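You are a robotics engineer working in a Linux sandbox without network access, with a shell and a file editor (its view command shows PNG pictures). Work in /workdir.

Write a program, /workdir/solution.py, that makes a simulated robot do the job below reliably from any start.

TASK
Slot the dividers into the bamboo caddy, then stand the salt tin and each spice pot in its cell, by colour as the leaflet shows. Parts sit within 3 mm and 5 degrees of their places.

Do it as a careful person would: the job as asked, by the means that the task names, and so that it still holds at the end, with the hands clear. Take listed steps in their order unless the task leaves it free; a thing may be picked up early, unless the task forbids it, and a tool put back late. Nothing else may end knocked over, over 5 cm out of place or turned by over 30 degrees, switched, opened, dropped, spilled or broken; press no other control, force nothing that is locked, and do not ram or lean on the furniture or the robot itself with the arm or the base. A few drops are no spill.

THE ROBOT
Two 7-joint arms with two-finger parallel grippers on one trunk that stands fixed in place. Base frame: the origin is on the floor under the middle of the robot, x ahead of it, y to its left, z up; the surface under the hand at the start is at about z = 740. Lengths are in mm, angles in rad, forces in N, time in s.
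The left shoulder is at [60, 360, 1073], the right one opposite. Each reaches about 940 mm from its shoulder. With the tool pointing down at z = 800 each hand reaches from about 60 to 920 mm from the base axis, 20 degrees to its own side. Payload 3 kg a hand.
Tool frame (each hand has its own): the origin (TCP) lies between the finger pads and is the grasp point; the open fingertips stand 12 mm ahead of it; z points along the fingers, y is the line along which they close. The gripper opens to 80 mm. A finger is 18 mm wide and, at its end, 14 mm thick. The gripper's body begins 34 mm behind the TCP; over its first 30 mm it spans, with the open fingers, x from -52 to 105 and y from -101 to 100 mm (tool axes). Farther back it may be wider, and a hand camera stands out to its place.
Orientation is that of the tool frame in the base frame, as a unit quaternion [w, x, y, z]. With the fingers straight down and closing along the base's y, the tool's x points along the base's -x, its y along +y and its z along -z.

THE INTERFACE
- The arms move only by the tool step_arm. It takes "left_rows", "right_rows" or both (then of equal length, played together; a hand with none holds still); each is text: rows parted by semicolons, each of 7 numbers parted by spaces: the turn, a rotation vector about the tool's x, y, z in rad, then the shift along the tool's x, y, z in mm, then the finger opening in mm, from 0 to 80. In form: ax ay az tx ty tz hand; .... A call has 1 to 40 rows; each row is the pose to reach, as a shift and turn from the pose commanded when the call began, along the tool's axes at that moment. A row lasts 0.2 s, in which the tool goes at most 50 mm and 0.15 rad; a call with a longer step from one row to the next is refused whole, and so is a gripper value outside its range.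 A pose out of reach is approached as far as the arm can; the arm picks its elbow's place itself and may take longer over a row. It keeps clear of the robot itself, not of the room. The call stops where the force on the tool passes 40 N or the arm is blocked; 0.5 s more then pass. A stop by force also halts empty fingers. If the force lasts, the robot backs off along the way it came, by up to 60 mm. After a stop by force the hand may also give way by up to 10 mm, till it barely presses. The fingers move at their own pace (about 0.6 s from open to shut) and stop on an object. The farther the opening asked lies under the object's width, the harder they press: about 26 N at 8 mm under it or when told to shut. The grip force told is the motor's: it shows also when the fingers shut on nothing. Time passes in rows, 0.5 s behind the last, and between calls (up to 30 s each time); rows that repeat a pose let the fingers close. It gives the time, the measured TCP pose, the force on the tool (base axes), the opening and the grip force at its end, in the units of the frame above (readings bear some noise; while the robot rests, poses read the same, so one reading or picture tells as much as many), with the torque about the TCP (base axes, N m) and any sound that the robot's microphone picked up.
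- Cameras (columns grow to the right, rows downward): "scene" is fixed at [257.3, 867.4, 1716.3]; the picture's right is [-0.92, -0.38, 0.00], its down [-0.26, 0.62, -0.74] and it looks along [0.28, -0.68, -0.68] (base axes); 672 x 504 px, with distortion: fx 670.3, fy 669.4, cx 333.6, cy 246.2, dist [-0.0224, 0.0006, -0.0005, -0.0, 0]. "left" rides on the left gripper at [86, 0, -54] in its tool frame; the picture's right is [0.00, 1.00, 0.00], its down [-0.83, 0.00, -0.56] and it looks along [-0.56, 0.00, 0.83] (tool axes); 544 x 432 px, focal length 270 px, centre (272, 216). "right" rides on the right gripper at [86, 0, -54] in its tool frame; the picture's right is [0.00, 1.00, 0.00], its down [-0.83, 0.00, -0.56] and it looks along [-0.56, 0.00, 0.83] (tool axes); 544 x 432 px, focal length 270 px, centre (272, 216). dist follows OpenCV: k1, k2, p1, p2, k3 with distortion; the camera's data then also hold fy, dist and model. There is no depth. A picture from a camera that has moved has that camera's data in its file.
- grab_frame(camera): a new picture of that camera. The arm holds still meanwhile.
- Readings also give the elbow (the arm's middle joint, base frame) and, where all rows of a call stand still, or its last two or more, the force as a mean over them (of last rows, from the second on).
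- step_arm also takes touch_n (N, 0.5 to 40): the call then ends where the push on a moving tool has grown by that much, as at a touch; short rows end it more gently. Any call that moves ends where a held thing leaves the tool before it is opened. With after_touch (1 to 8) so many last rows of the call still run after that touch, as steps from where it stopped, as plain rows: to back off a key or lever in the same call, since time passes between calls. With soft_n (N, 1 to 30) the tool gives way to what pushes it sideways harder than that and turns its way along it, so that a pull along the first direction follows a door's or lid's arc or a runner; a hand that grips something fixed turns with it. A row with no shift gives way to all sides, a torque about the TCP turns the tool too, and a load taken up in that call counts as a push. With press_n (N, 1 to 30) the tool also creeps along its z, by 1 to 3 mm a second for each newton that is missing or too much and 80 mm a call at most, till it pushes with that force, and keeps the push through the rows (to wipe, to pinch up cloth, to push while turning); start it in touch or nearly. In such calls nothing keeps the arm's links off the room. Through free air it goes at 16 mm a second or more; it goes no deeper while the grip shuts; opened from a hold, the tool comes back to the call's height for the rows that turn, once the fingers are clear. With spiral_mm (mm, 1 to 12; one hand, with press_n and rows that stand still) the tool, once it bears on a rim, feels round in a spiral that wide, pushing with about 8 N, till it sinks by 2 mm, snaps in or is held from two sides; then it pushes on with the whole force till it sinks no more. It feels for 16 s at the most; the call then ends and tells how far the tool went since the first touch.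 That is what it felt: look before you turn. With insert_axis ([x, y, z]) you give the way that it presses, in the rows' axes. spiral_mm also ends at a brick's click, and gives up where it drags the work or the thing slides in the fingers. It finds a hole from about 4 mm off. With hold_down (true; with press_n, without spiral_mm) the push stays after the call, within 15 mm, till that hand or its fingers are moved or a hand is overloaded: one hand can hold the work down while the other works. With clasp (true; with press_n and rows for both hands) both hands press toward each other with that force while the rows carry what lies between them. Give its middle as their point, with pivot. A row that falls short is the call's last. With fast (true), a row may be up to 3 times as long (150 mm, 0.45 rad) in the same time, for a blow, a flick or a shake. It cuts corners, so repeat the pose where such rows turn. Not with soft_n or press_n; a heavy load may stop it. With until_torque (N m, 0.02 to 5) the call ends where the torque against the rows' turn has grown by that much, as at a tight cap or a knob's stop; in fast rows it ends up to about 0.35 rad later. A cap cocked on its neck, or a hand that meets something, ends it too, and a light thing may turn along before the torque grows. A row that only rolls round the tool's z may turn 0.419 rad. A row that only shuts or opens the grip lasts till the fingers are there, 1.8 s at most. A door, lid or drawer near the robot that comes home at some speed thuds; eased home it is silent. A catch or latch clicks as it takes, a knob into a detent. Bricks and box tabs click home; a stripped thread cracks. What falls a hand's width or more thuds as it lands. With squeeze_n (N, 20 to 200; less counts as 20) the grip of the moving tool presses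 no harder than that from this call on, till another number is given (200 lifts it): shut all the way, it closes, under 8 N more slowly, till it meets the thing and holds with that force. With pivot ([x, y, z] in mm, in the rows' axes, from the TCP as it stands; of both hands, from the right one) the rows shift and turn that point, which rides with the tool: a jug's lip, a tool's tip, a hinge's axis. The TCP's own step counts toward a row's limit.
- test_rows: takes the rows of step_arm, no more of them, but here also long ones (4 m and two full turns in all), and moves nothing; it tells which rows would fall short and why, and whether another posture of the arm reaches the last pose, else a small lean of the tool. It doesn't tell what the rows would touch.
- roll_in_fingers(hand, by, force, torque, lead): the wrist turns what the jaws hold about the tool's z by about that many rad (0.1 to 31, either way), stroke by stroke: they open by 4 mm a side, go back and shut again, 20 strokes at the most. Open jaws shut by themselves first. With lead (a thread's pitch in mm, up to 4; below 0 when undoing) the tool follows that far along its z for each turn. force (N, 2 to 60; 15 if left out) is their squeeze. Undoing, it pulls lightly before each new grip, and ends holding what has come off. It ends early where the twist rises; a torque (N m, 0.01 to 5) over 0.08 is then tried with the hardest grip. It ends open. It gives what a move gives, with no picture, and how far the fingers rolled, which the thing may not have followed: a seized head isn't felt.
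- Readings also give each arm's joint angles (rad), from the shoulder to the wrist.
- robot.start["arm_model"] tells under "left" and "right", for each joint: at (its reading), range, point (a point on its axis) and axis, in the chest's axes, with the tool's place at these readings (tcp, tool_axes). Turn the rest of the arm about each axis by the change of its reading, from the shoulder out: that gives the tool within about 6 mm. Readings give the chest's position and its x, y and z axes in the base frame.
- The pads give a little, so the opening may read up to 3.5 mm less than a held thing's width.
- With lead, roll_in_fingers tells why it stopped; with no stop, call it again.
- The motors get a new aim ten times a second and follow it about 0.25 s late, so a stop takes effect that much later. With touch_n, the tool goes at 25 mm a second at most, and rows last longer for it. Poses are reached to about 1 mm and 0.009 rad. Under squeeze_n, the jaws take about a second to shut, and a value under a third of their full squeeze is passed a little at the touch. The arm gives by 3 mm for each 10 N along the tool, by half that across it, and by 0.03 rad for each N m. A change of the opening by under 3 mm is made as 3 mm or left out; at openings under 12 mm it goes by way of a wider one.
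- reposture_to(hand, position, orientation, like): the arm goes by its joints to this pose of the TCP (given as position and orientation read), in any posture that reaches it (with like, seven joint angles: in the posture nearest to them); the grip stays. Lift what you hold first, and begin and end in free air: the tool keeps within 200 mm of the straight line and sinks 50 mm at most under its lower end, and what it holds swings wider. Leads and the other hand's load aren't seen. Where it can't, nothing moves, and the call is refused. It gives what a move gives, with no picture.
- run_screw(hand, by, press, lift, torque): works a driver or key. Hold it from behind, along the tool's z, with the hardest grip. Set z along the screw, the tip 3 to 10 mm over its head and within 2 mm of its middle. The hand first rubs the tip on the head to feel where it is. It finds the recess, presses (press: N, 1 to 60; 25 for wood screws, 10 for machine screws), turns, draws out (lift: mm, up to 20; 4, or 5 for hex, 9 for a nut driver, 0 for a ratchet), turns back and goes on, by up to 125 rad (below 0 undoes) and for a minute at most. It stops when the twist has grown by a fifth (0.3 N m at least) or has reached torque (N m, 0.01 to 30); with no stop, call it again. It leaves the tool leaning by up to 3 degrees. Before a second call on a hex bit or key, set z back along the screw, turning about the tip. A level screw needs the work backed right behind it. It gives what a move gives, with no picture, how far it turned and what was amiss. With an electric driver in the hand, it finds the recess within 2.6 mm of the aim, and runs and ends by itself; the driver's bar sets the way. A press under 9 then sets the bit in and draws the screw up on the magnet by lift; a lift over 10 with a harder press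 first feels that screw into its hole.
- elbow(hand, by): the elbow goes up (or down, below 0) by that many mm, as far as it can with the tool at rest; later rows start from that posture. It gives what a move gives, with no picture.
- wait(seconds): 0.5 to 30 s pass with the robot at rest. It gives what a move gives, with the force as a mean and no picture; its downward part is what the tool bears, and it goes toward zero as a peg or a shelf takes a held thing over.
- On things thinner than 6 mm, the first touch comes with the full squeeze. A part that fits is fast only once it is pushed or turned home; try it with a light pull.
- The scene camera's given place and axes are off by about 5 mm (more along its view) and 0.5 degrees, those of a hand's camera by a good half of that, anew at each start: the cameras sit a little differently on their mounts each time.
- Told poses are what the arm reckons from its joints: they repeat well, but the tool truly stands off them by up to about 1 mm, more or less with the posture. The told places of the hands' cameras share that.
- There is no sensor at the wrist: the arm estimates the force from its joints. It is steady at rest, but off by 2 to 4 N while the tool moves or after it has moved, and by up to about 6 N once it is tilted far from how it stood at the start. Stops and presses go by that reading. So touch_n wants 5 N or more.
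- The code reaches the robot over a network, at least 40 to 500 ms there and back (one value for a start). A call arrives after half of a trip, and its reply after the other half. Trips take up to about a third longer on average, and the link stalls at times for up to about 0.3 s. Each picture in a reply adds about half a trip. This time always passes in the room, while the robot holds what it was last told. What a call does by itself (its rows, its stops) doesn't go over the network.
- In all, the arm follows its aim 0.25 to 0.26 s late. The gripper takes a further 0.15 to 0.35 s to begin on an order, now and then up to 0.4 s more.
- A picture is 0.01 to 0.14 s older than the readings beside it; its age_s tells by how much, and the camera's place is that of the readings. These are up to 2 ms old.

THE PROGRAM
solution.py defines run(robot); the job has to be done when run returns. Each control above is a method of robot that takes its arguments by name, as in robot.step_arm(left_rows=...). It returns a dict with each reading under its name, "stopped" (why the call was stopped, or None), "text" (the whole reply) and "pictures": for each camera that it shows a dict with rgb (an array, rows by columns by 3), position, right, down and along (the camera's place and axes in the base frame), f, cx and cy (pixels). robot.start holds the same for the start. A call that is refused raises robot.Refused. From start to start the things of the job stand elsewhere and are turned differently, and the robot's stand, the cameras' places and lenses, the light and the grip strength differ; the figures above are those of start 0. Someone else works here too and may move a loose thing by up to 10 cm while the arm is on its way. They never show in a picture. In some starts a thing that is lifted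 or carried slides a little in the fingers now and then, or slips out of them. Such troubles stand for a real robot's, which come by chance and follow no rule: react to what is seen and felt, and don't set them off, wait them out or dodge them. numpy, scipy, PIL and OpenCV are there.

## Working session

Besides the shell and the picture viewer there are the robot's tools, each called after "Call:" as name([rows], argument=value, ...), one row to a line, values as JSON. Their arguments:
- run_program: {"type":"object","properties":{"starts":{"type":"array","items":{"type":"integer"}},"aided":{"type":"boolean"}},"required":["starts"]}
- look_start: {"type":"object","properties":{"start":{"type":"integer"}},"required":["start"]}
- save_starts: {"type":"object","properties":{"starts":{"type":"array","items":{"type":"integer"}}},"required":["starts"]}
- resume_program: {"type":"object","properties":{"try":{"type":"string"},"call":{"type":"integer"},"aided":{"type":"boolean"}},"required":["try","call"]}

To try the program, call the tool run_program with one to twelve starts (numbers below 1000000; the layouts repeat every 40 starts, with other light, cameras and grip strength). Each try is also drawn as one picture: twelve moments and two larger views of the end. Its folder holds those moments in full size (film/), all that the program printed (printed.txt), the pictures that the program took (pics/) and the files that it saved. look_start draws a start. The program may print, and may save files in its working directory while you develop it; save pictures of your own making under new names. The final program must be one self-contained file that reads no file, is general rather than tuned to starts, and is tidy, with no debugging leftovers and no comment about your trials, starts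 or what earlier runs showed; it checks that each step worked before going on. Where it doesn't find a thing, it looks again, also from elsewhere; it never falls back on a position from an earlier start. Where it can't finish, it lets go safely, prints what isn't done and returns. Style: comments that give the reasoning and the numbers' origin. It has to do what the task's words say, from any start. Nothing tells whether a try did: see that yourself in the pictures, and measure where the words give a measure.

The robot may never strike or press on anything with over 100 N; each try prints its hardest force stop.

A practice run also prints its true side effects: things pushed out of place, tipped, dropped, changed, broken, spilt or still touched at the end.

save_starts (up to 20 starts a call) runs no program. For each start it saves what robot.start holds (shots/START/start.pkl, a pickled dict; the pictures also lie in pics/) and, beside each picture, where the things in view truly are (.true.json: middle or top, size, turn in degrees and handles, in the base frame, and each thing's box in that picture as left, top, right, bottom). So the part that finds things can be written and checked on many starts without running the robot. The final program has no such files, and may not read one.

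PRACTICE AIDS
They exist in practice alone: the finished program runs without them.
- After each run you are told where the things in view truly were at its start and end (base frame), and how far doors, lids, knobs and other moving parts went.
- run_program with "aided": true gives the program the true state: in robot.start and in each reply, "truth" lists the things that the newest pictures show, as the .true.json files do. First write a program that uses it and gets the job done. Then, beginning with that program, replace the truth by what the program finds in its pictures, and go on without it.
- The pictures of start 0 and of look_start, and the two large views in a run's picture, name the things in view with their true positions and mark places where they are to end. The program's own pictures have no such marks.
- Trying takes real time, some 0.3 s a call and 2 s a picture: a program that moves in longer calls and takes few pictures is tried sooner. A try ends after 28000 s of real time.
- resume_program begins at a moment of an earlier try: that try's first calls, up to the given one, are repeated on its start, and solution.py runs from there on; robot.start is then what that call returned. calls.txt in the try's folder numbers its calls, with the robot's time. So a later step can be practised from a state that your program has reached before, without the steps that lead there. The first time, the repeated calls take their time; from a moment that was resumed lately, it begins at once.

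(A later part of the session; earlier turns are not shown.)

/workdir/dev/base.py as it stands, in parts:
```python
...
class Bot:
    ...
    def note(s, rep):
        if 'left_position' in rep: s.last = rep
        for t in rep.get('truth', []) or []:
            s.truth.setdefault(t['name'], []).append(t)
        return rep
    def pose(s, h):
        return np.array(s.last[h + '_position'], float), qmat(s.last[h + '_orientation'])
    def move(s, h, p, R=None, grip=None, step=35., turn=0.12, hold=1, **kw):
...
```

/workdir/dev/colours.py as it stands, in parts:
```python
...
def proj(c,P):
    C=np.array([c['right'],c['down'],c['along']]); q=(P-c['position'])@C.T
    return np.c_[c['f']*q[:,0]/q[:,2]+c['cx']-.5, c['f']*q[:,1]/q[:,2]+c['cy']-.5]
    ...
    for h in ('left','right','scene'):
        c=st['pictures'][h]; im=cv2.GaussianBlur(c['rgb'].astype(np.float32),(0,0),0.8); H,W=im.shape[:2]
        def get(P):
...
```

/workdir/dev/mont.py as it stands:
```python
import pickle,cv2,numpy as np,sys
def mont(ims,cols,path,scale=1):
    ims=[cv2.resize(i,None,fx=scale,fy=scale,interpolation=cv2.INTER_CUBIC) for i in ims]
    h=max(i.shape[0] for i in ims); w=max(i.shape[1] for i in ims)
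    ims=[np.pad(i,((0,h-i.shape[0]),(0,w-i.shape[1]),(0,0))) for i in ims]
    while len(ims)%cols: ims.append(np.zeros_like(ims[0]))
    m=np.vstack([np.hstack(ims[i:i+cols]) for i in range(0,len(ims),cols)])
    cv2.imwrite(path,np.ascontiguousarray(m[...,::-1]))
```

```bash
mkdir -p /workdir/parts; cd /workdir; cat > parts/10_geometry.py <<'E'
import itertools

import cv2
import numpy as np
from scipy.ndimage import gaussian_filter1d
from scipy.spatial import ConvexHull
from scipy.spatial.transform import Rotation

TABLE_Z = 740.0      # the work surface, from the robot's description
HANDS = ("left", "right")


# ----------------------------------------------------------------------------
# Poses (4 x 4 matrices) and shapes
# ----------------------------------------------------------------------------

def pose(shift=(0, 0, 0), turn=(0, 0, 0)):
    """A pose from a shift and a rotation vector."""
    matrix = np.eye(4)
    matrix[:3, :3] = cv2.Rodrigues(np.array(turn, float))[0]
    matrix[:3, 3] = shift
    return matrix


def on_table(x, y, yaw=0.0):
    return pose((x, y, TABLE_Z), (0, 0, yaw))


def inverse(matrix):
    return np.linalg.inv(matrix)


def apply(matrix, points):
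    return np.asarray(points, float) @ matrix[:3, :3].T + matrix[:3, 3]


def twist(matrix):
    """Shift and rotation vector of a pose, as six numbers."""
    return np.r_[matrix[:3, 3], Rotation.from_matrix(matrix[:3, :3]).as_rotvec()]


def shifted(matrix, shift):
    """The same pose, moved along the base axes."""
    return pose(shift) @ matrix


def at_height(matrix, z):
    return shifted(matrix, (0, 0, z - matrix[2, 3]))


def yaw_of(matrix):
    return np.arctan2(matrix[1, 0], matrix[0, 0])


def lean_of(matrix):
    """The angle between a pose's z axis and the vertical."""
    return np.arccos(np.clip(matrix[2, 2], -1, 1))


def wrap(angle):
    return (angle + np.pi) % (2 * np.pi) - np.pi


def unit(vectors):
    return vectors / np.maximum(np.linalg.norm(vectors, axis=-1, keepdims=True), 1e-9)


def box(xs, ys, zs):
    return np.array(list(itertools.product(xs, ys, zs)), float)


def lathe(profile, sides=48):
    """The corners of a body of revolution; the profile lists (radius, height)."""
    angles = np.arange(sides) * 2 * np.pi / sides
    return np.array([(r * np.cos(a), r * np.sin(a), z) for r, z in profile for a in angles])


def rounded_box(length, width, radius, levels):
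    """The corners of an upright box with round edges; the levels list (inset, height)."""
    return np.array([(sx * (length / 2 - radius + (radius - inset) * np.cos(a)),
                      sy * (width / 2 - radius + (radius - inset) * np.sin(a)), z)
                     for inset, z in levels for sx in (-1, 1) for sy in (-1, 1)
                     for a in np.linspace(0, np.pi / 2, 5)])


def plank(x0, x1, z0, z1, half, lead_ins=()):
    """An upright board along x. The lead-ins name corners (x, z) that are chamfered."""
    outline = []
    for x, z in itertools.product((x0, x1), (z0, z1)):
        if (x, z) in lead_ins:
            outline += [(x + LEAD_IN * np.sign(x0 + x1 - 2 * x), z), (x, z + LEAD_IN * np.sign(z0 + z1 - 2 * z))]
        else:
            outline.append((x, z))
    return np.array([(x, y, z) for x, z in outline for y in (-half, half)], float)


class Shape:
    """A rigid thing made of convex pieces, with points along its edges to fit pictures to."""

    def __init__(self, pieces, spacing=4.0):
        hulls = [ConvexHull(piece) for piece in pieces]
        self.corners = np.vstack(pieces)
        self.planes = [np.unique(hull.equations.round(6), axis=0) for hull in hulls]
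        self.centre = (self.corners.min(0) + self.corners.max(0)) / 2
        self.size = np.ptp(self.corners, axis=0)
        self.radius = np.linalg.norm(self.corners - self.centre, axis=1).max()
        rows = []
        for index, hull in enumerate(hulls):
            edges = np.array(list(self._edge_points(hull, spacing)))
            # Where two pieces meet there is a seam or a hollow corner, and no clean edge.
            for other, planes in enumerate(self.planes):
                if other != index:
                    edges = edges[(edges[:, 0] @ planes[:, :3].T + planes[:, 3]).max(1) > 0.05]
            rows.append(edges)
        self.points, self.tangents, self.face_a, self.face_b = np.vstack(rows).transpose(1, 0, 2)
        self.sharp = (self.face_a * self.face_b).sum(1) < 0.3

    @staticmethod
    def _edge_points(hull, spacing):
        for face, neighbours in enumerate(hull.neighbors):
            for corner, other in enumerate(neighbours):
                a, b = hull.equations[face, :3], hull.equations[other, :3]
                if other > face and a @ b < 0.9999:
                    start, end = hull.points[np.delete(hull.simplices[face], corner)]
                    count = max(1, round(np.linalg.norm(end - start) / spacing))
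                    for k in range(count):
                        yield start + (end - start) * (k + 0.5) / count, unit(end - start), a, b

    def hides(self, eye, points, margin):
        """Which points this shape, grown by the margin, hides from the eye (all in its frame)."""
        rays = points - eye
        along = np.clip(rays @ (self.centre - eye) / (rays * rays).sum(1), 0, 1)
        near = np.linalg.norm(eye + along[:, None] * rays - self.centre, axis=1) < self.radius + margin + 1
        hidden = np.zeros(len(points), bool)
        if near.any():
            for planes in self.planes:
                height = planes[:, :3] @ eye + planes[:, 3] - margin
                rate = rays[near] @ planes[:, :3].T
                cross = -height / np.where(np.abs(rate) < 1e-9, 1e-9, rate)
                enter = np.where(rate < -1e-9, cross, 0).max(1)
                hidden[near] |= enter < np.where(rate < -1e-9, 1, np.minimum(cross, 1)).min(1)
        return hidden

    def gap(self, points):
        """A lower bound of each point's distance from the shape (in its frame); below 0 inside."""
        return np.min([(points @ planes[:, :3].T + planes[:, 3]).max(1) for planes in self.planes], axis=0)


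E
cat > parts/20_parts.py <<'E'
LEAD_IN = 1.5
GROOVE = 6.8
def caddy_shape():
    pieces = [box((-121, 121), (-61, 61), (0, 6))]
    pieces += [box((-127, 127), (s * 61, s * 67), (0, 46)) for s in (-1, 1)]
    pieces += [box((s * 121, s * 127), (-61, 61), (0, 46)) for s in (-1, 1)]
    for yaw, offset, half, grooves in ((0, 59, 121, (-60, 60)), (0, -59, 121, (-60, 0, 60)),
                                       (np.pi / 2, 119, 57, (0,)), (np.pi / 2, -119, 57, (0,))):
        ends = [-half] + [g + s * GROOVE / 2 for g in grooves for s in (-1, 1)] + [half]
        for x0, x1 in zip(ends[::2], ends[1::2]):
            liner = plank(x0, x1, 6, 46, 2, [(x, 46) for x in (x0, x1) if abs(x) != half])
            pieces.append(apply(pose(turn=(0, 0, yaw)) @ pose((0, offset, 0)), liner))
    return Shape(pieces)


def divider_shape(length, lower_cuts, upper_cuts):
    pieces = []
    for z0, z1, outer, cuts in ((0, 20, 0, lower_cuts), (20, 40, 40, upper_cuts)):
        ends = [-length / 2] + [x for cut in cuts for x in cut] + [length / 2]
        for x0, x1 in zip(ends[::2], ends[1::2]):
            if x1 > x0:
                pieces.append(plank(x0, x1, z0, z1, 3, [(x, outer) for x in (x0, x1) if outer == 0 or abs(x) < length / 2]))
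    return Shape(pieces, 2.5)
CADDY = caddy_shape()
LONG = divider_shape(241, [], [(x - GROOVE / 2, x + GROOVE / 2) for x in (-60, 0, 60)])
CROSS = divider_shape(121, [(-GROOVE / 2, GROOVE / 2)], [])
SHORT = divider_shape(63.5, [(25.3, 31.75)], [])
POT = Shape([lathe([(23, 0), (25, 2), (25, 58), (18, 68)]), lathe([(20, 68), (20, 86)])])
TIN = Shape([rounded_box(107, 47, 4, [(0, 0), (0, 70)]), rounded_box(109, 49, 5, [(0, 70), (0, 80), (2, 82)])])
def fingers_shape(opening):
    return Shape([np.array([(x, s * (opening / 2 + y), z) for x, y, z in piece]) for s in (-1, 1) for piece in (
        box((-9, 9), (0, 14), (-9, 12)),
        np.vstack([box((-9, 9), (6, 14), (-9,)), box((-11, 11), (16, 27), (-26, -45))]))], 30)
E
cat > parts/30_vision.py <<'E'
# ----------------------------------------------------------------------------
# Pictures
# ----------------------------------------------------------------------------

def ramp(values, zero, one):
    return np.clip((values - zero) / (one - zero), 0, 1)


# Each colour as soft bounds on hue (degrees), saturation and brightness, all taken after
# dividing by the grey of the table, which removes a camera's colour cast and exposure.
def hue_band(h, low, high, soft=1.5):
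    return ramp(h, low - soft, low + soft) * ramp(h, high + soft, high - soft)


COLOURS = {
    "red": lambda h, s, v: hue_band(h, -15, 13) * ramp(s, 0.4, 0.55) * ramp(v, 0.3, 0.45),
    "orange": lambda h, s, v: hue_band(h, 14, 30.5) * ramp(s, 0.58, 0.72) * ramp(v, 0.55, 0.8),
    "yellow": lambda h, s, v: hue_band(h, 40.5, 62) * ramp(s, 0.55, 0.7),
    "green": lambda h, s, v: hue_band(h, 75, 140) * ramp(s, 0.22, 0.35),
    "blue": lambda h, s, v: hue_band(h, 205, 245) * ramp(s, 0.28, 0.42),
    "teal": lambda h, s, v: hue_band(h, 160, 203) * ramp(s, 0.25, 0.4),
    "black": lambda h, s, v: ramp(v, 0.62, 0.46) * ramp(s * np.minimum(v * 4, 1), 0.42, 0.3),
    "white": lambda h, s, v: ramp(v, 1.05, 1.25) * ramp(s, 0.28, 0.18),
    "bamboo": lambda h, s, v: hue_band(h, 29.5, 42) * ramp(s, 0.33, 0.47),
    "walnut": lambda h, s, v: hue_band(h, 5, 31) * ramp(s, 0.3, 0.44) * ramp(s * v, 0.85, 0.7),
}


class Camera:
    """What is known of a camera beyond what its pictures tell: its true seat and its grey."""

    def __init__(self, told_seat=None):
        self.told_seat = told_seat    # hand cameras: the told pose in the tool's frame
        self.error = np.eye(4)        # the true pose in the frame of the told one
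        self.grey = None


class Picture:
    def __init__(self, data, camera, opening=None):
        self.data, self.camera = data, camera
        self.told = told_pose(data)
        self.rgb = np.asarray(data["rgb"], np.float32)
        self.blockers = []            # (shape, pose) of the robot's own parts in view
        if camera.told_seat is not None:
            self.tool = self.told @ inverse(camera.told_seat)
            self.blockers.append((fingers_shape(opening), self.tool))
        camera.grey = self._table_grey()
        self.hsv = cv2.cvtColor(cv2.GaussianBlur(self.rgb, (0, 0), 0.7) / camera.grey, cv2.COLOR_RGB2HSV)
        self.hsv[..., 0] = (self.hsv[..., 0] + 40) % 360 - 40     # keeps the reds in one piece
        self._masks = {}
        self._open = None

    @property
    def eye(self):
        return self.told @ self.camera.error

    def project(self, points):
        """Pixels of points in the base frame, and whether they fall into the picture."""
        local = apply(inverse(self.eye), points)
        plane = local[..., :2] / np.maximum(local[..., 2:], 1)
        data = self.data
        if data.get("dist") is not None:
            r2 = np.minimum((plane ** 2).sum(-1, keepdims=True), 2)
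            plane = plane * (1 + data["dist"][0] * r2 + data["dist"][1] * r2 ** 2)
        pixels = plane * (data["f"], data.get("fy", data["f"])) + (data["cx"] - 0.5, data["cy"] - 0.5)
        inside = (local[..., 2] > 10) & (pixels > 3).all(-1) & (pixels < np.array(self.rgb.shape[1::-1]) - 4).all(-1)
        return pixels, inside

    def _table_grey(self):
        """The colour of the table: the most common tint among the nearly grey spots on it."""
        grid = box(np.arange(330, 900, 6), np.arange(-450, 520, 6), [TABLE_Z])
        pixels, inside = self.project(grid)
        for shape, place in self.blockers:
            inside[inside] = ~shape.hides(apply(inverse(place), self.eye[:3, 3]), apply(inverse(place), grid[inside]), 5)
        spots = sample(cv2.blur(self.rgb, (3, 3)), pixels[inside]) + 1 if inside.any() else np.ones((0, 3))
        tint = spots / spots.mean(1, keepdims=True)
        known = self.camera.grey
        guess = np.array([1.04, 1.0, 0.96]) if known is None else known / known.mean()
        for width in (0.16, 0.07, 0.05)[known is not None:]:
            close = (np.abs(tint - guess).max(1) < width) & (spots.mean(1) > 45)
            if close.sum() < 150:
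                return np.float32(guess * 130) if known is None else known
            guess = np.median(tint[close], axis=0)
        return np.float32(guess * np.median(spots[close].mean(1)))

    def mask(self, colour):
        if colour not in self._masks:
            self._masks[colour] = np.float32(COLOURS[colour](*np.moveaxis(self.hsv, 2, 0)))
        return self._masks[colour]

    def unblocked(self):
        """A map of the pixels that the robot's own parts leave free."""
        if self._open is None:
            self._open = np.ones(self.rgb.shape[:2], np.float32)
            for shape, place in self.blockers:
                for piece in shape.pieces:
                    outline = cv2.convexHull(np.int32(np.clip(self.project(apply(place, piece))[0], -5000, 5000)))
                    cv2.fillConvexPoly(self._open, outline, 0)
            self._open = cv2.erode(self._open, np.ones((25, 25)))
        return self._open

    def edges(self, shape, place, others):
        """The shape's edge points that should show here: points, pixels, outward normals
        in the picture, and whether each lies on the outline."""
        eye = apply(inverse(place), self.eye[:3, 3])
        rays = unit(eye - shape.points)
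        a, b = (rays * shape.face_a).sum(1), (rays * shape.face_b).sum(1)
        outline = (a > 0) != (b > 0)
        keep = np.flatnonzero(outline | (shape.sharp & (a > 0) & (b > 0)))
        keep = keep[self.project(apply(place, shape.points[keep]))[1]]
        keep = keep[~shape.hides(eye, shape.points[keep], -0.15)]
        for other, where in others + self.blockers:
            into = inverse(where) @ place
            keep = keep[~other.hides(apply(into, eye), apply(into, shape.points[keep]), 2.0)]
        points = shape.points[keep]
        pixels = self.project(apply(place, points))[0]
        along = unit(self.project(apply(place, points + 0.1 * shape.tangents[keep]))[0] - pixels)
        normals = along[:, ::-1] * (1, -1)
        outward = self.project(apply(place, points + 0.1 * (shape.face_a + shape.face_b)[keep]))[0] - pixels
        normals *= np.where((normals * outward).sum(1) < 0, -1, 1)[:, None]
        return points, pixels, normals, outline[keep]

    def colour_steps(self, pixels, normals, reach, colour):
        """How far along each normal the colour ends, and how clearly (0 to 1)."""
        steps = np.arange(-reach - 4, reach + 4.5)
        profile = sample(self.mask(colour), pixels[:, None] + steps[:, None] * normals[:, None])
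        drop = -gaussian_filter1d(profile, 1.5, axis=1, order=1, mode="nearest") * 3.8
        offsets, heights = best_peaks(drop, steps, reach)
        return offsets, ramp(heights, 0.25, 0.7)

    def contrast_steps(self, pixels, normals, reach):
        """The same for any change of colour or brightness, to a fraction of a pixel."""
        steps = np.arange(-reach - 3, reach + 3.25, 0.5)
        line = pixels[:, None] + steps[:, None] * normals[:, None]
        side = (normals[:, ::-1] * (1, -1))[:, None]
        profile = sum(sample(self.rgb, line + k * side) for k in (-1.2, 0, 1.2)) / 3
        slope = gaussian_filter1d(profile, 1.6, axis=1, order=1, mode="nearest") * 2
        offsets, heights = best_peaks(np.linalg.norm(slope, axis=2), steps, reach)
        return offsets, ramp(heights, 3, 12)      # grey levels a pixel; the grain gives about 2


def told_pose(data):
    matrix = pose(data["position"])
    matrix[:3, :3] = Rotation.from_matrix(np.array([data["right"], data["down"], data["along"]]).T).as_matrix()
    return matrix


def sample(image, pixels):
    """The image's values at pixels of any array shape, interpolated."""
    flat = np.float32(pixels).reshape(-1, 2)
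    rows = np.pad(flat, ((0, 1024 - len(flat) % 1024), (0, 0))).reshape(-1, 1024, 2)
    values = cv2.remap(image, rows, None, cv2.INTER_LINEAR, borderMode=cv2.BORDER_REPLICATE)
    return values.reshape(-1, *image.shape[2:])[:len(flat)].reshape(*pixels.shape[:-1], *image.shape[2:])


def best_peaks(curves, steps, reach):
    """Place and height of each curve's best peak within reach; near ones are preferred."""
    left, middle, right = curves[:, :-2], curves[:, 1:-1], curves[:, 2:]
    at = steps[1:-1]
    merit = middle * ((middle >= left) & (middle > right) & (np.abs(at) <= reach)) * np.exp(-(at / reach) ** 2)
    rows, best = np.arange(len(curves)), merit.argmax(1)
    a, b, c = left[rows, best], middle[rows, best], right[rows, best]
    part = np.clip(0.5 * (a - c) / np.minimum(a - 2 * b + c, -1e-6), -0.5, 0.5)
    return at[best] + part * (steps[1] - steps[0]), b * (merit[rows, best] > 0)


# Spreads (mm, rad) of a pose about its first guess, along and about x, y, z.
STANDING = (30, 30, 0.4, 0.002, 0.002, 0.3)
ARM_SLACK = np.array([0.4, 0.4, 0.4, 0.001, 0.001, 0.001])     # the told pose against the true one
SEAT_SPREAD = np.array([3, 3, 3, 0.006, 0.006, 0.006])        # a hand camera on its mount


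class Fit:
    """A fitted pose, the share of the expected edges that were found there, and their number."""

    def __init__(self, place, support, count, spread):
        self.place, self.support, self.count, self.spread = place, support, count, spread


def fit(shape, colour, guess, pictures, others=(), spread=STANDING, frame=None, doubt=6.0, calibrate=False):
    """Fit a shape's pose to the edges in pictures, beginning at a guess that is off by about doubt mm.

    The first rounds follow the outline of the shape's colour, which cannot be mistaken from
    afar; the last ones follow the exact edges. The spread holds in the given frame (else the
    shape's own). Each picture's pose has some slack, and with calibrate the camera's seat is
    fitted too.
    """
    frame = guess if frame is None else frame
    inside_frame = inverse(frame) @ guess
    camera, seat = pictures[0].camera, pictures[0].camera.error
    slack = ARM_SLACK * (1 if len(pictures) > 1 else 1e-3)
    weights = np.concatenate([spread, SEAT_SPREAD * (1 if calibrate else 1e-4), np.tile(slack, len(pictures))]) ** -2.0
    state = np.zeros((len(pictures) + 2, 6))
    told = [picture.told for picture in pictures]
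    rounds = [(doubt * k, True) for k in (1.5, 1, 0.6, 0.4) if doubt * k > 1.2] + [(0, False)] * 4
    for number, (wide, by_colour) in enumerate(rounds):
        moved = frame @ pose(state[0, :3], state[0, 3:])
        place = moved @ inside_frame
        blocks, errors, clarity, scales = [], [], [], []
        for index, picture in enumerate(pictures):
            points, pixels, normals, outline = picture.edges(shape, place, list(others))
            if by_colour and colour:
                points, pixels, normals = points[outline], pixels[outline], normals[outline]
            if len(points) == 0:
                continue
            local = apply(inverse(picture.eye) @ place, points)
            reach = np.ceil(np.clip(wide * picture.data["f"] / np.median(local[:, 2]), 3, 40))
            if by_colour and colour:
                offsets, clear = picture.colour_steps(pixels, normals, reach, colour)
            else:
                reach = 2 if number >= len(rounds) - 2 else reach
                offsets, clear = picture.contrast_steps(pixels, normals, reach)
            # How the pixel moves along its normal as the point moves in the camera's frame.
            pull = np.c_[normals, -(normals * local[:, :2]).sum(1) / local[:, 2]] * picture.data["f"] / local[:, 2:]
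            in_frame = pull @ (inverse(picture.eye) @ moved)[:3, :3]
            block = np.zeros((len(points), len(state), 6))
            block[:, 0] = np.c_[in_frame, np.cross(apply(inside_frame, points), in_frame)]
            block[:, 1] = block[:, index + 2] = -np.c_[pull, np.cross(local, pull)]
            blocks.append(block.reshape(len(points), -1))
            errors.append(offsets)
            clarity.append(clear)
            scales.append(np.full(len(points), reach / 4))
        if not blocks:
            result = Fit(guess, 0.0, 0, np.array(spread, float))
            break
        jacobian, errors, clarity, scales = (np.concatenate(x) for x in (blocks, errors, clarity, scales))
        step = np.zeros(state.size)
        for _ in range(4):
            # Neighbouring points share their errors, so each counts as if twice as noisy.
            trust = clarity / (1 + ((errors - jacobian @ step) / scales) ** 2) ** 1.5 / (2 * scales) ** 2
            normal = (jacobian.T * trust) @ jacobian + np.diag(weights)
            step = np.linalg.solve(normal, jacobian.T @ (trust * errors) - weights * state.ravel())
        state += step.reshape(state.shape)
        camera.error = seat @ pose(state[1, :3], state[1, 3:])
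        for picture, original, shift in zip(pictures, told, state[2:]):
            picture.told = original @ pose(shift[:3], shift[3:])
        found = (np.abs(errors - jacobian @ step) < 1.0) & (clarity > 0.1)
        result = Fit(frame @ pose(state[0, :3], state[0, 3:]) @ inside_frame, found.mean(), int(found.sum()),
                     np.sqrt(np.diag(np.linalg.inv(normal))[:6]))
    for picture, original in zip(pictures, told):
        picture.told = original
    if not calibrate:
        camera.error = seat
    return result


E
sed -i 's/        self.corners = np.vstack(pieces)/        self.pieces, self.corners = pieces, np.vstack(pieces)/' parts/10_geometry.py
cat > dev/vis.py <<'E'
import sys,pickle; sys.path.insert(0,'/workdir/dev')
from mont import mont
import glob
exec(''.join(open(f).read() for f in sorted(glob.glob('/workdir/parts/[1-3]*.py'))))
np.set_printoptions(precision=2,suppress=True,linewidth=200)
def cams_from(st):
    out={'scene':Camera()}
    for h in HANDS:
        q=st[h+'_orientation']; T=pose(st[h+'_position']); T[:3,:3]=Rotation.from_quat(list(q[1:])+[q[0]]).as_matrix()
        out[h]=Camera(inverse(T)@told_pose(st['pictures'][h]))
    return out
def draw(pic,items,k=2,others=None,crop=None,gain=1,flip=True):
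    im=cv2.resize(np.uint8(np.clip(pic.rgb*gain,0,255)),None,fx=k,fy=k,interpolation=cv2.INTER_CUBIC)
    for i,(sh,pl) in enumerate(items):
        P,px,n,o=pic.edges(sh,pl,[x for j,x in enumerate(items) if j!=i] if others is None else others)
        for u,oo in zip(px,o):
            v=np.round((u+.5)*k-.5).astype(int); im[max(v[1]-(k>2),0):v[1]+1,max(v[0]-(k>2),0):v[0]+1]=(0,255,0) if oo else (255,0,255)
    if flip and pic.camera.told_seat is not None: im=im[::-1,::-1]
    if crop: im=im[crop[1]*k:(crop[1]+crop[3])*k,crop[0]*k:(crop[0]+crop[2])*k]
    return np.ascontiguousarray(im)
E
cat > dev/t1.py <<'E'
exec(open('/workdir/dev/vis.py').read())
import time
st=pickle.load(open('shots/0/start.pkl','rb')); C=cams_from(st)
Picture(st['pictures']['left'],C['left'],80)
S=pickle.load(open('runs/005_start0/shots.pkl','rb'))
P=[Picture(s,C[s['cam']],s['width']) for s in S]
tin=(TIN,on_table(570,35,np.radians(100)))
t=time.time()
r=fit(CADDY,'bamboo',on_table(711,3,np.radians(-83)),P[:9],[tin],doubt=8,calibrate=True)
print(time.time()-t,twist(r.place),np.degrees(yaw_of(r.place)),r.support,r.count,r.spread, twist(C['left'].error)*[1,1,1,57,57,57])
for p in P[:9]:
    q=fit(CADDY,'bamboo',on_table(711,3,np.radians(-83)),[p],[tin],doubt=3)
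    print(twist(q.place)*[1,1,1,57.3,57.3,57.3],q.support,q.count,q.spread)
cad=r.place
if __name__=='__main__':
    items=[(CADDY,cad),tin,(POT,on_table(481,-69))]
    mont([draw(P[3],items,3,crop=(0,60,300,340)),draw(P[12],items,6,crop=(180,110,150,170))],2,'pics/a.png')
E
python3 dev/t1.py
```

```text
0.5887558460235596 [711.04   2.9  740.01  -0.    -0.    -1.45] -83.24217023122334 0.9544235924932976 3204 [0.15 0.18 0.4  0.   0.   0.  ] [ 2.58 -2.58 -0.98  0.16 -0.02 -0.25]
[711.13   2.68 740.23  -0.06  -0.03 -83.22] 0.9550949913644214 553 [0.07 0.06 0.08 0.   0.   0.  ]
[711.02   2.83 739.85  -0.05  -0.06 -83.26] 0.9350912778904665 461 [0.07 0.06 0.07 0.   0.   0.  ]
[710.97   3.1  739.78  -0.02   0.01 -83.25] 0.9739583333333334 187 [0.11 0.08 0.11 0.   0.   0.  ]
[713.55   3.46 739.67   0.     0.04 -83.3 ] 0.41358024691358025 134 [0.1  0.07 0.17 0.   0.   0.  ]
[711.25   2.94 739.94  -0.07  -0.02 -83.23] 0.9871134020618557 383 [0.07 0.05 0.08 0.   0.   0.  ]
[711.03   2.97 740.09  -0.08  -0.04 -83.26] 0.9313725490196079 190 [0.06 0.08 0.13 0.   0.   0.  ]
[711.08   2.99 740.24  -0.06  -0.03 -83.23] 0.9736842105263158 407 [0.08 0.05 0.08 0.   0.   0.  ]
[711.01   2.77 740.15  -0.04  -0.03 -83.23] 0.9586206896551724 417 [0.07 0.07 0.11 0.   0.   0.  ]
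[711.02   2.67 739.76  -0.05   0.02 -83.31] 0.9814241486068112 317 [0.1  0.07 0.08 0.   0.   0.  ]
```

View /workdir/pics/a.png

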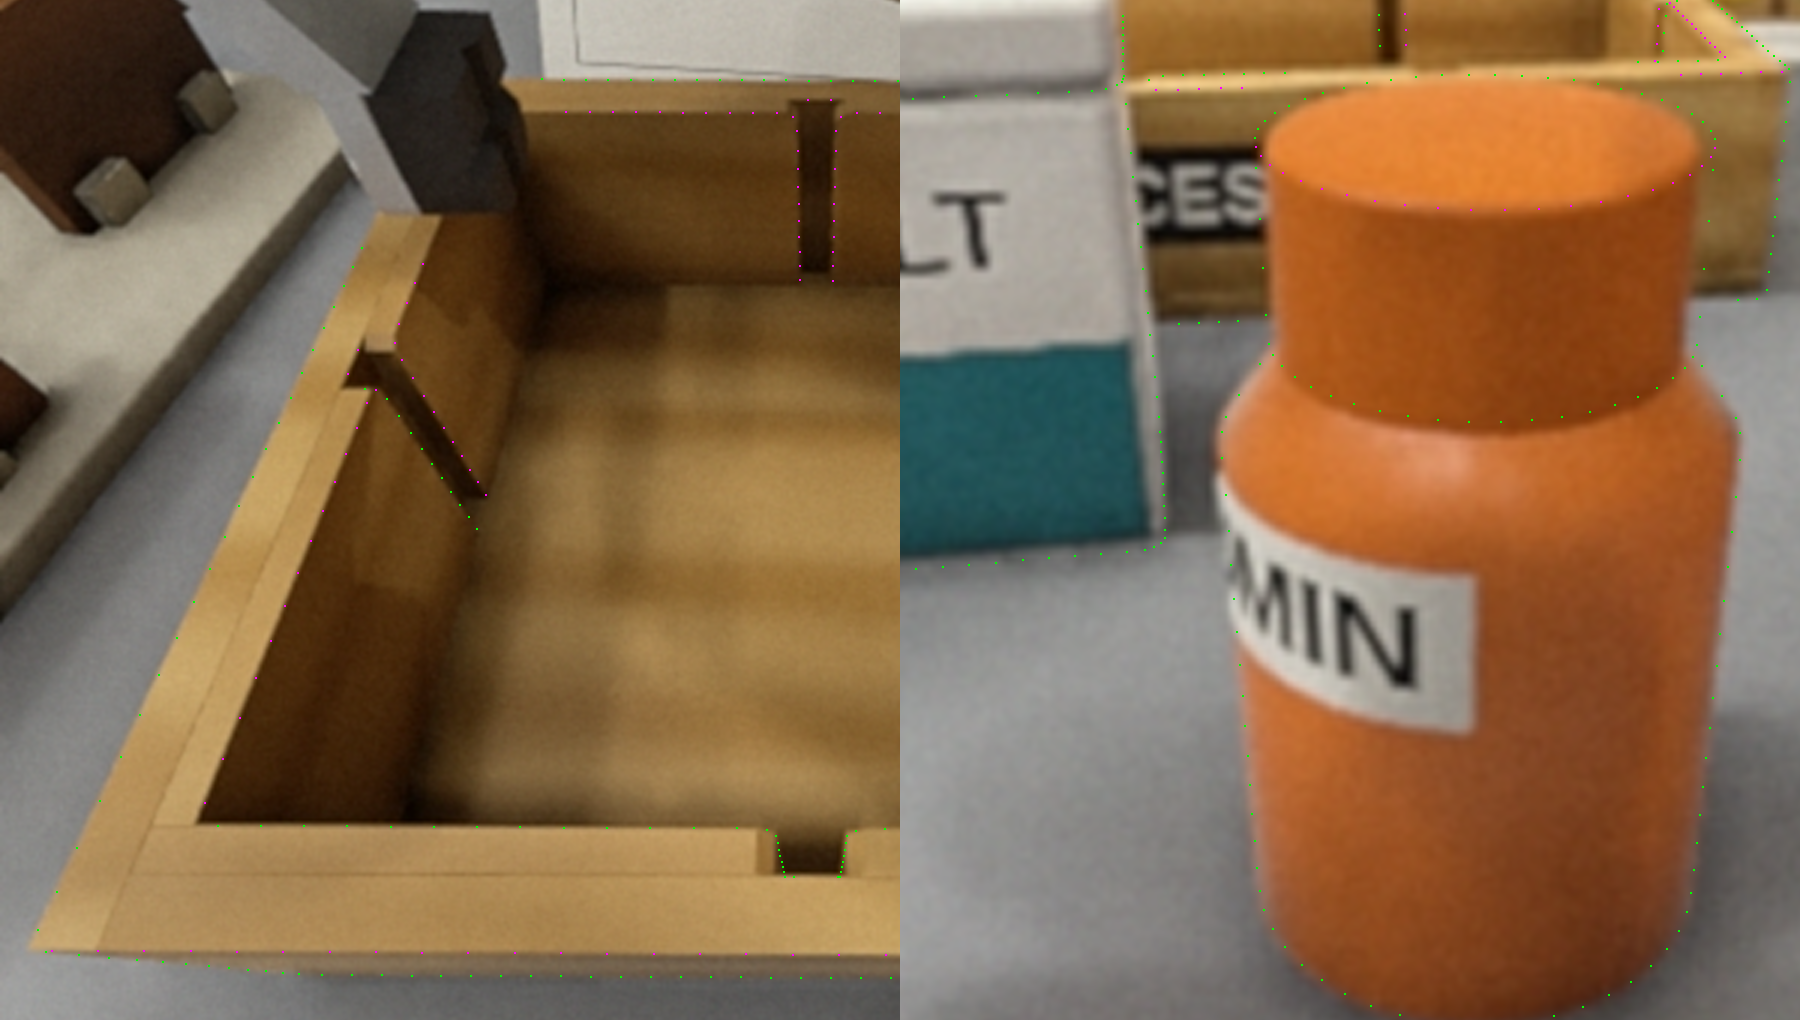

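```bash
cd /workdir; python3 - <<'E'
import re
f='parts/30_vision.py'; s=open(f).read()
old=s[s.index("        outward = self.project("):s.index("    def colour_steps")]
new='''        beside = points + unit(shape.face_a + shape.face_b)[keep]
        outward = self.project(apply(place, beside))[0] - pixels
        normals *= np.where((normals * outward).sum(1) < 0, -1, 1)[:, None]
        return points, pixels, normals, outline[keep] & ~shape.hides(eye, eye + 4 * (beside - eye), -0.15)

'''
s=s.replace(old,new); open(f,'w').write(s)
E
cat > dev/t2.py <<'E'
exec(open('/workdir/dev/t1.py').read().replace("__name__=='__main__'","0").replace('print(','(')) 
def resid(shape,place,pics,others,sel=None):
    E=[];Q=[]
    for p in pics:
        r=fit(shape,None,place,[p],others,spread=(.4,.4,.3,.001,.001,.02),doubt=0)
        pts,px,n,o=p.edges(shape,r.place,others)
        if not len(pts): continue
        off,c=p.contrast_steps(px,n,3)
        d=apply(inverse(p.eye)@r.place,pts)[:,2]
        E.append(np.c_[pts,off*d/270,c,o])
    return np.vstack(E)
POT=Shape([lathe([(23, 0), (25, 2), (25, 59), (19, 68)]), lathe([(19, 68), (19, 86)])])
r=fit(POT,'orange',on_table(481,-69),P[10:15],[tin]); print(twist(r.place),r.support)
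E=resid(POT,r.place,P[10:15],[tin]); E=E[E[:,4]>.3]
for z0,z1 in [(-1,.1),(.1,2.1),(2.1,30),(30,58.9),(58.9,59.1),(59.1,63),(63,67.9),(67.9,68.1),(68.1,85.9),(85.9,87)]:
    m=(E[:,2]>z0)&(E[:,2]<=z1)
    if m.any(): print('pot',z0,z1,m.sum(),np.percentile(E[m,3],[25,50,75]))
r=fit(TIN,None,tin[1],[P[i] for i in (8,9,10,12)],[],doubt=2); print(twist(r.place),r.support); tp=r.place
E=resid(TIN,r.place,[P[i] for i in (8,9,10,12)],[]); E=E[E[:,4]>.2]
for z0,z1 in [(-1,.1),(.1,69),(69,70.1),(70.1,79.9),(79.9,80.1),(80.1,83)]:
    m=(E[:,2]>z0)&(E[:,2]<=z1)
    if m.any(): print('tin',z0,z1,m.sum(),np.percentile(E[m,3],[25,50,75]))
y=np.radians(-2)
D=[(LONG,pose((705,300,748),(0,0,y))),(CROSS,pose((653,257,748),(0,0,y))),(CROSS,pose((651,212,748),(0,0,y))),(SHORT,pose((785,229,748),(0,0,y)))]
for i,(sh,pl) in enumerate(D):
    oth=[d for j,d in enumerate(D) if j!=i]
    r=fit(sh,'walnut',pl,P[15:20],oth,spread=(5,5,.4,.03,.002,.05),doubt=2); print(twist(r.place)*[1,1,1,57.3,57.3,57.3],r.support,r.count); D[i]=(sh,r.place)
    E=resid(sh,r.place,P[15:20],oth); E=E[E[:,4]>.3]
    for x in np.unique(E[:,0].round(2)):
        m=np.abs(E[:,0]-x)<.01
        if m.sum()>14: print('   x',x,m.sum(),np.percentile(E[m,3],[25,50,75]))
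    for z in (0,20,40):
        m=np.abs(E[:,2]-z)<.01
        if m.sum()>5: print('   z',z,m.sum(),np.percentile(E[m,3],[25,50,75]))
print([twist(inverse(D[0][1])@d[1]) for d in D])
mont([draw(P[10],[(TIN,tp)],5,crop=(180,90,200,160)),draw(P[19],D,5,crop=(200,130,200,160),gain=1.5),draw(P[9],[(TIN,tp)],3,crop=(100,60,333,266))],2,'pics/a.png')
E
python3 dev/t2.py
```

```text
[481.11 -69.41 739.28  -0.    -0.    -0.02] 0.9292035398230089
pot 0.1 2.1 104 [-0.19 -0.09  0.  ]
pot 2.1 30 70 [-0.1   0.06  0.15]
pot 30 58.9 70 [-0.16 -0.01  0.04]
pot 58.9 59.1 51 [-0.58 -0.21  0.02]
pot 59.1 63 3 [-0.53 -0.52 -0.32]
pot 63 67.9 4 [-0.62 -0.47 -0.43]
pot 68.1 85.9 39 [-0.2  -0.08  0.04]
pot 85.9 87 223 [-0.18 -0.07  0.02]
[570.12  34.66 740.15  -0.     0.     1.75] 0.6290322580645161
tin -1 0.1 128 [-1.47 -0.99 -0.22]
tin 0.1 69 122 [-0.04  0.42  1.03]
tin 69 70.1 96 [-0.91 -0.02  0.68]
tin 70.1 79.9 14 [0.14 0.64 0.85]
tin 79.9 80.1 95 [-0.15 -0.07  0.01]
tin 80.1 83 101 [-0.1  -0.01  0.15]
[704.27 299.57 747.72  -0.38   0.08  -2.38] 0.9444444444444444 1377
   x -120.5 17 [-0.    0.01  0.09]
   x -63.4 59 [-0.42 -0.25  0.02]
   x -56.6 44 [-0.39 -0.18  0.15]
   x -3.4 42 [-0.37 -0.08  0.07]
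   x 3.4 45 [-0.38 -0.18 -0.03]
   x 56.6 45 [-0.21 -0.04  0.14]
   x 63.4 46 [-0.36 -0.26 -0.03]
   x 120.5 80 [-0.19 -0.08  0.02]
   z 0 326 [-0.25 -0.15 -0.07]
   z 20 34 [-0.18 -0.09  0.09]
   z 40 649 [-0.11 -0.04  0.05]
[652.39 256.81 748.07   0.3    0.    -2.35] 0.9416498993963782 468
   x -60.5 18 [-0.17 -0.09 -0.05]
   x -3.4 35 [-0.45 -0.19  0.12]
   x 3.4 21 [-0.35 -0.31 -0.18]
   x 60.5 76 [-0.12 -0.04  0.05]
   z 0 13 [-0.45 -0.09 -0.01]
   z 20 8 [-0.82 -0.55 -0.33]
   z 40 319 [-0.15 -0.03  0.18]
[650.28 211.99 747.98   0.05   0.03  -2.42] 0.8946540880503144 569
   x -60.5 26 [-0.26 -0.18 -0.14]
   x -3.4 30 [-0.15 -0.    0.18]
   x 3.4 23 [-0.62 -0.31 -0.15]
   x 60.5 101 [-0.15 -0.06  0.19]
   z 0 118 [-0.27 -0.08 -0.01]
   z 20 8 [-0.56 -0.34 -0.24]
   z 40 314 [-0.02  0.06  0.13]
[784.86 229.36 747.85   0.14  -0.    -2.41] 0.8610567514677103 440
   x -31.75 136 [-0.15 -0.06  0.16]
   x 25.3 28 [-0.43 -0.36 -0.31]
   x 31.75 30 [-0.3  -0.24 -0.2 ]
   z 0 88 [-0.57 -0.23  0.01]
   z 20 12 [-0.7  -0.51 -0.45]
   z 40 208 [-0.09 -0.    0.09]
[array([ 0., -0.,  0.,  0.,  0., -0.]), array([-50.05, -44.88,  -0.01,   0.01,  -0.  ,   0.  ]), array([-50.3 , -89.74,  -0.39,   0.01,  -0.  ,  -0.  ]), array([ 83.44, -66.8 ,  -0.22,   0.01,  -0.  ,  -0.  ])]
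```

View /workdir/pics/a.png

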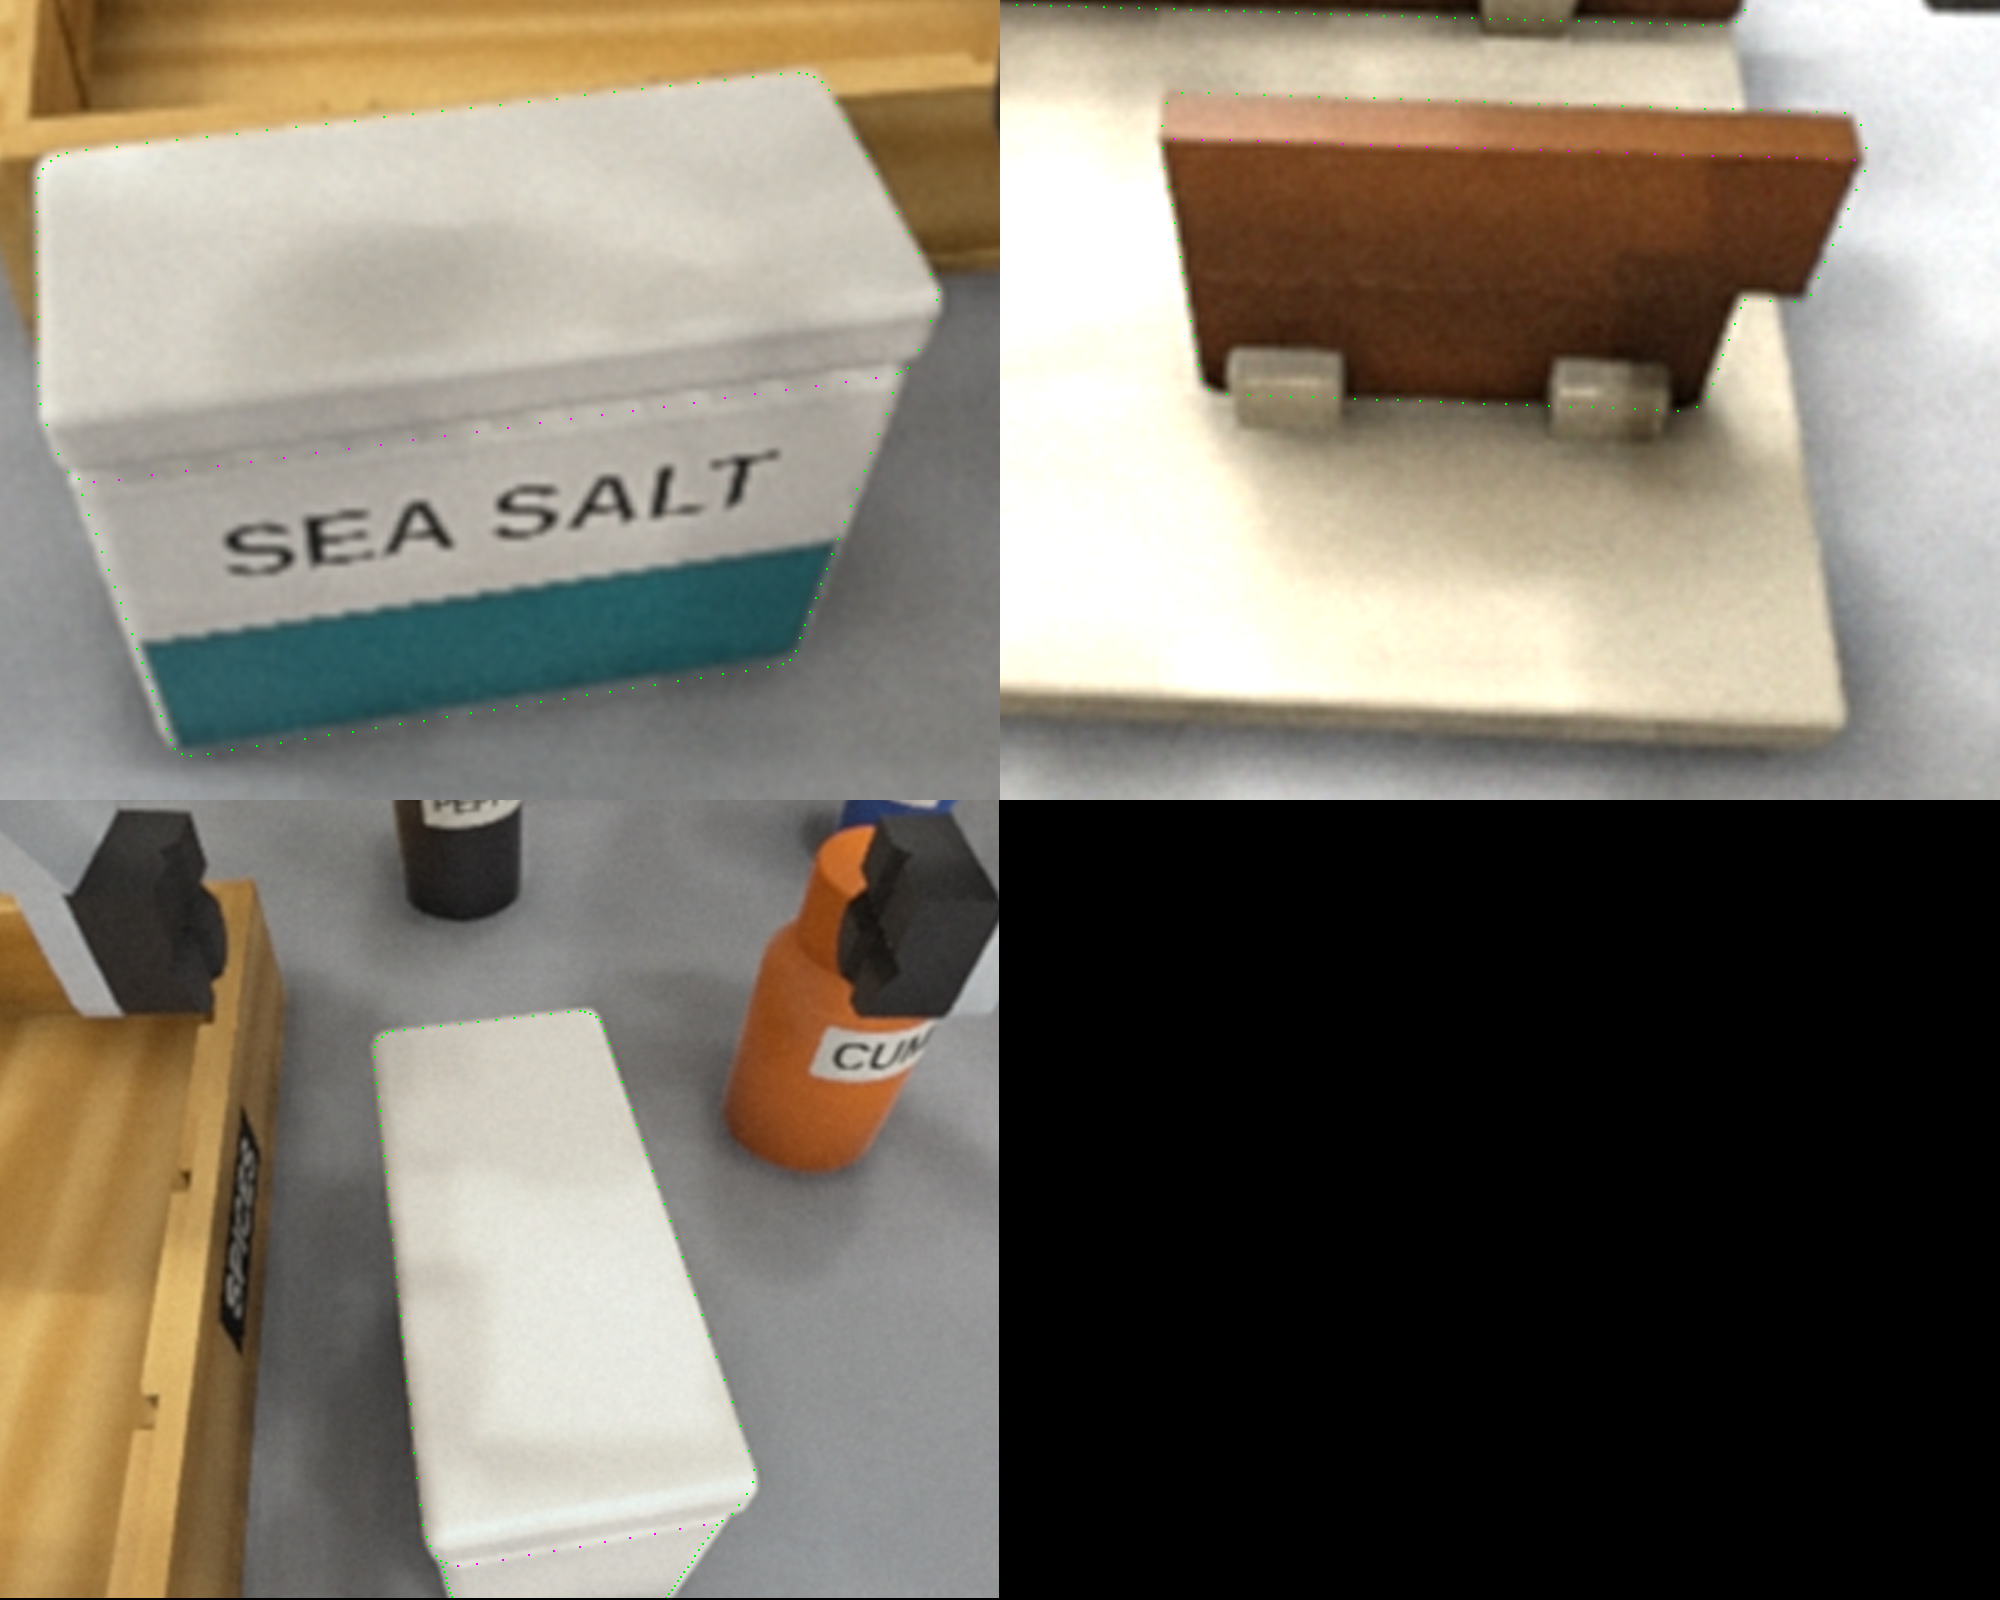

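```bash
cd /workdir; python3 - <<'E'
f='parts/20_parts.py'; s=open(f).read()
s=s.replace("(25, 58), (18, 68)]), lathe([(20, 68), (20, 86)])","(25, 58), (18.5, 68)]), lathe([(19, 68), (19, 86)])")
s=s.replace("TIN = Shape([rounded_box(107, 47, 4, [(0, 0), (0, 70)]), rounded_box(109, 49, 5, [(0, 70), (0, 80), (2, 82)])])","TIN = Shape([rounded_box(108, 48, 4, [(2, 0), (0, 2), (0, 72)]), rounded_box(109, 49, 5, [(0.5, 72), (0, 73), (0, 80), (2, 82)])] + [box((-50, 50), (s * 24, s * 24.2), (2, 29)) for s in (-1, 1)])")
s=s.replace("GROOVE = 6.8","GROOVE = 7.0").replace("(25.3, 31.75)","(25.0, 31.75)")
open(f,'w').write(s)
E
cat > dev/t3.py <<'E'
exec(open('/workdir/dev/t1.py').read().replace("__name__=='__main__'","0").replace('print(','(')) 
S4=pickle.load(open('runs/004_start0/shots.pkl','rb')); P4=[Picture(s,C[s['cam']],s['width']) for s in S4]
sheet=Shape([box((-210,210),(0,1),(0,297))],6)
g=on_table(830,-61.5,np.radians(-89))@pose(turn=(-np.radians(27),0,0))
r=fit(sheet,None,g,P4[3:8],[(CADDY,cad),(POT,on_table(761,-189))],spread=(10,10,10,.1,.002,.03),doubt=10)
print(r.place,r.support,np.degrees(lean_of(r.place)),np.degrees(yaw_of(r.place)))
def ortho(p,T,xs,zs,k=2):
    X,Z=np.meshgrid(np.arange(*xs,1/k),np.arange(zs[1],zs[0],-1/k)); px,ok=p.project(apply(T,np.stack([X,0*X,Z],-1)))
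    im=np.uint8(sample(p.rgb,px))*ok[...,None].astype(np.uint8)
    for x in range(int(np.ceil(xs[0]/20)*20),xs[1],20): cv2.line(im,(int((x-xs[0])*k),0),(int((x-xs[0])*k),9999),(0,255,255) if x else (255,0,0),1); cv2.putText(im,str(x),(int((x-xs[0])*k),12),0,.35,(255,0,0),1)
    for z in range(int(np.ceil(zs[0]/20)*20),zs[1],20): cv2.line(im,(0,int((zs[1]-z)*k)),(9999,int((zs[1]-z)*k)),(0,255,255) if z else (255,0,0),1); cv2.putText(im,str(z),(0,int((zs[1]-z)*k)),0,.35,(255,0,0),1)
    return im
a=ortho(P4[7],r.place,(-220,220),(-10,310))
T=pose(S[40]['tcp'])*1; T=np.eye(4); T[:3,:3]=np.diag([-1,1,-1.]); T[:3,3]=[500,60,1000]
b=ortho(P[40],T@pose(turn=(np.pi,0,0)),(-130,130),(-60,260))
T2=pose((500,100,1000),(0,0,0))
c=ortho(P[41],T2,(-130,130),(-60,260))
d=draw(P[9],[(fingers_shape(80),P[9].tool)],1,others=[]); P[9].blockers=[]; P[29].blockers=[]
def fing(p,w):
    im=np.uint8(p.rgb).copy()
    for pc in fingers_shape(w).pieces: cv2.polylines(im,[cv2.convexHull(np.int32(p.project(apply(p.tool,pc))[0]))],True,(0,255,0))
    return im[::-1,::-1][:160]
top=np.hstack([a,b,c]); bot=np.hstack([fing(P[9],80),fing(P[29],6)]); bot=cv2.resize(bot,(top.shape[1],int(160*top.shape[1]/bot.shape[1])))
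cv2.imwrite('pics/a.png',np.vstack([top,bot])[...,::-1])
E
python3 dev/t3.py
```

```text
[[  0.02   0.87   0.5  828.65]
 [ -1.     0.01   0.01 -61.06]
 [  0.    -0.5    0.87 745.21]
 [  0.     0.     0.     1.  ]] 0.8226256983240223 30.070949118116875 -88.96624055200684
```

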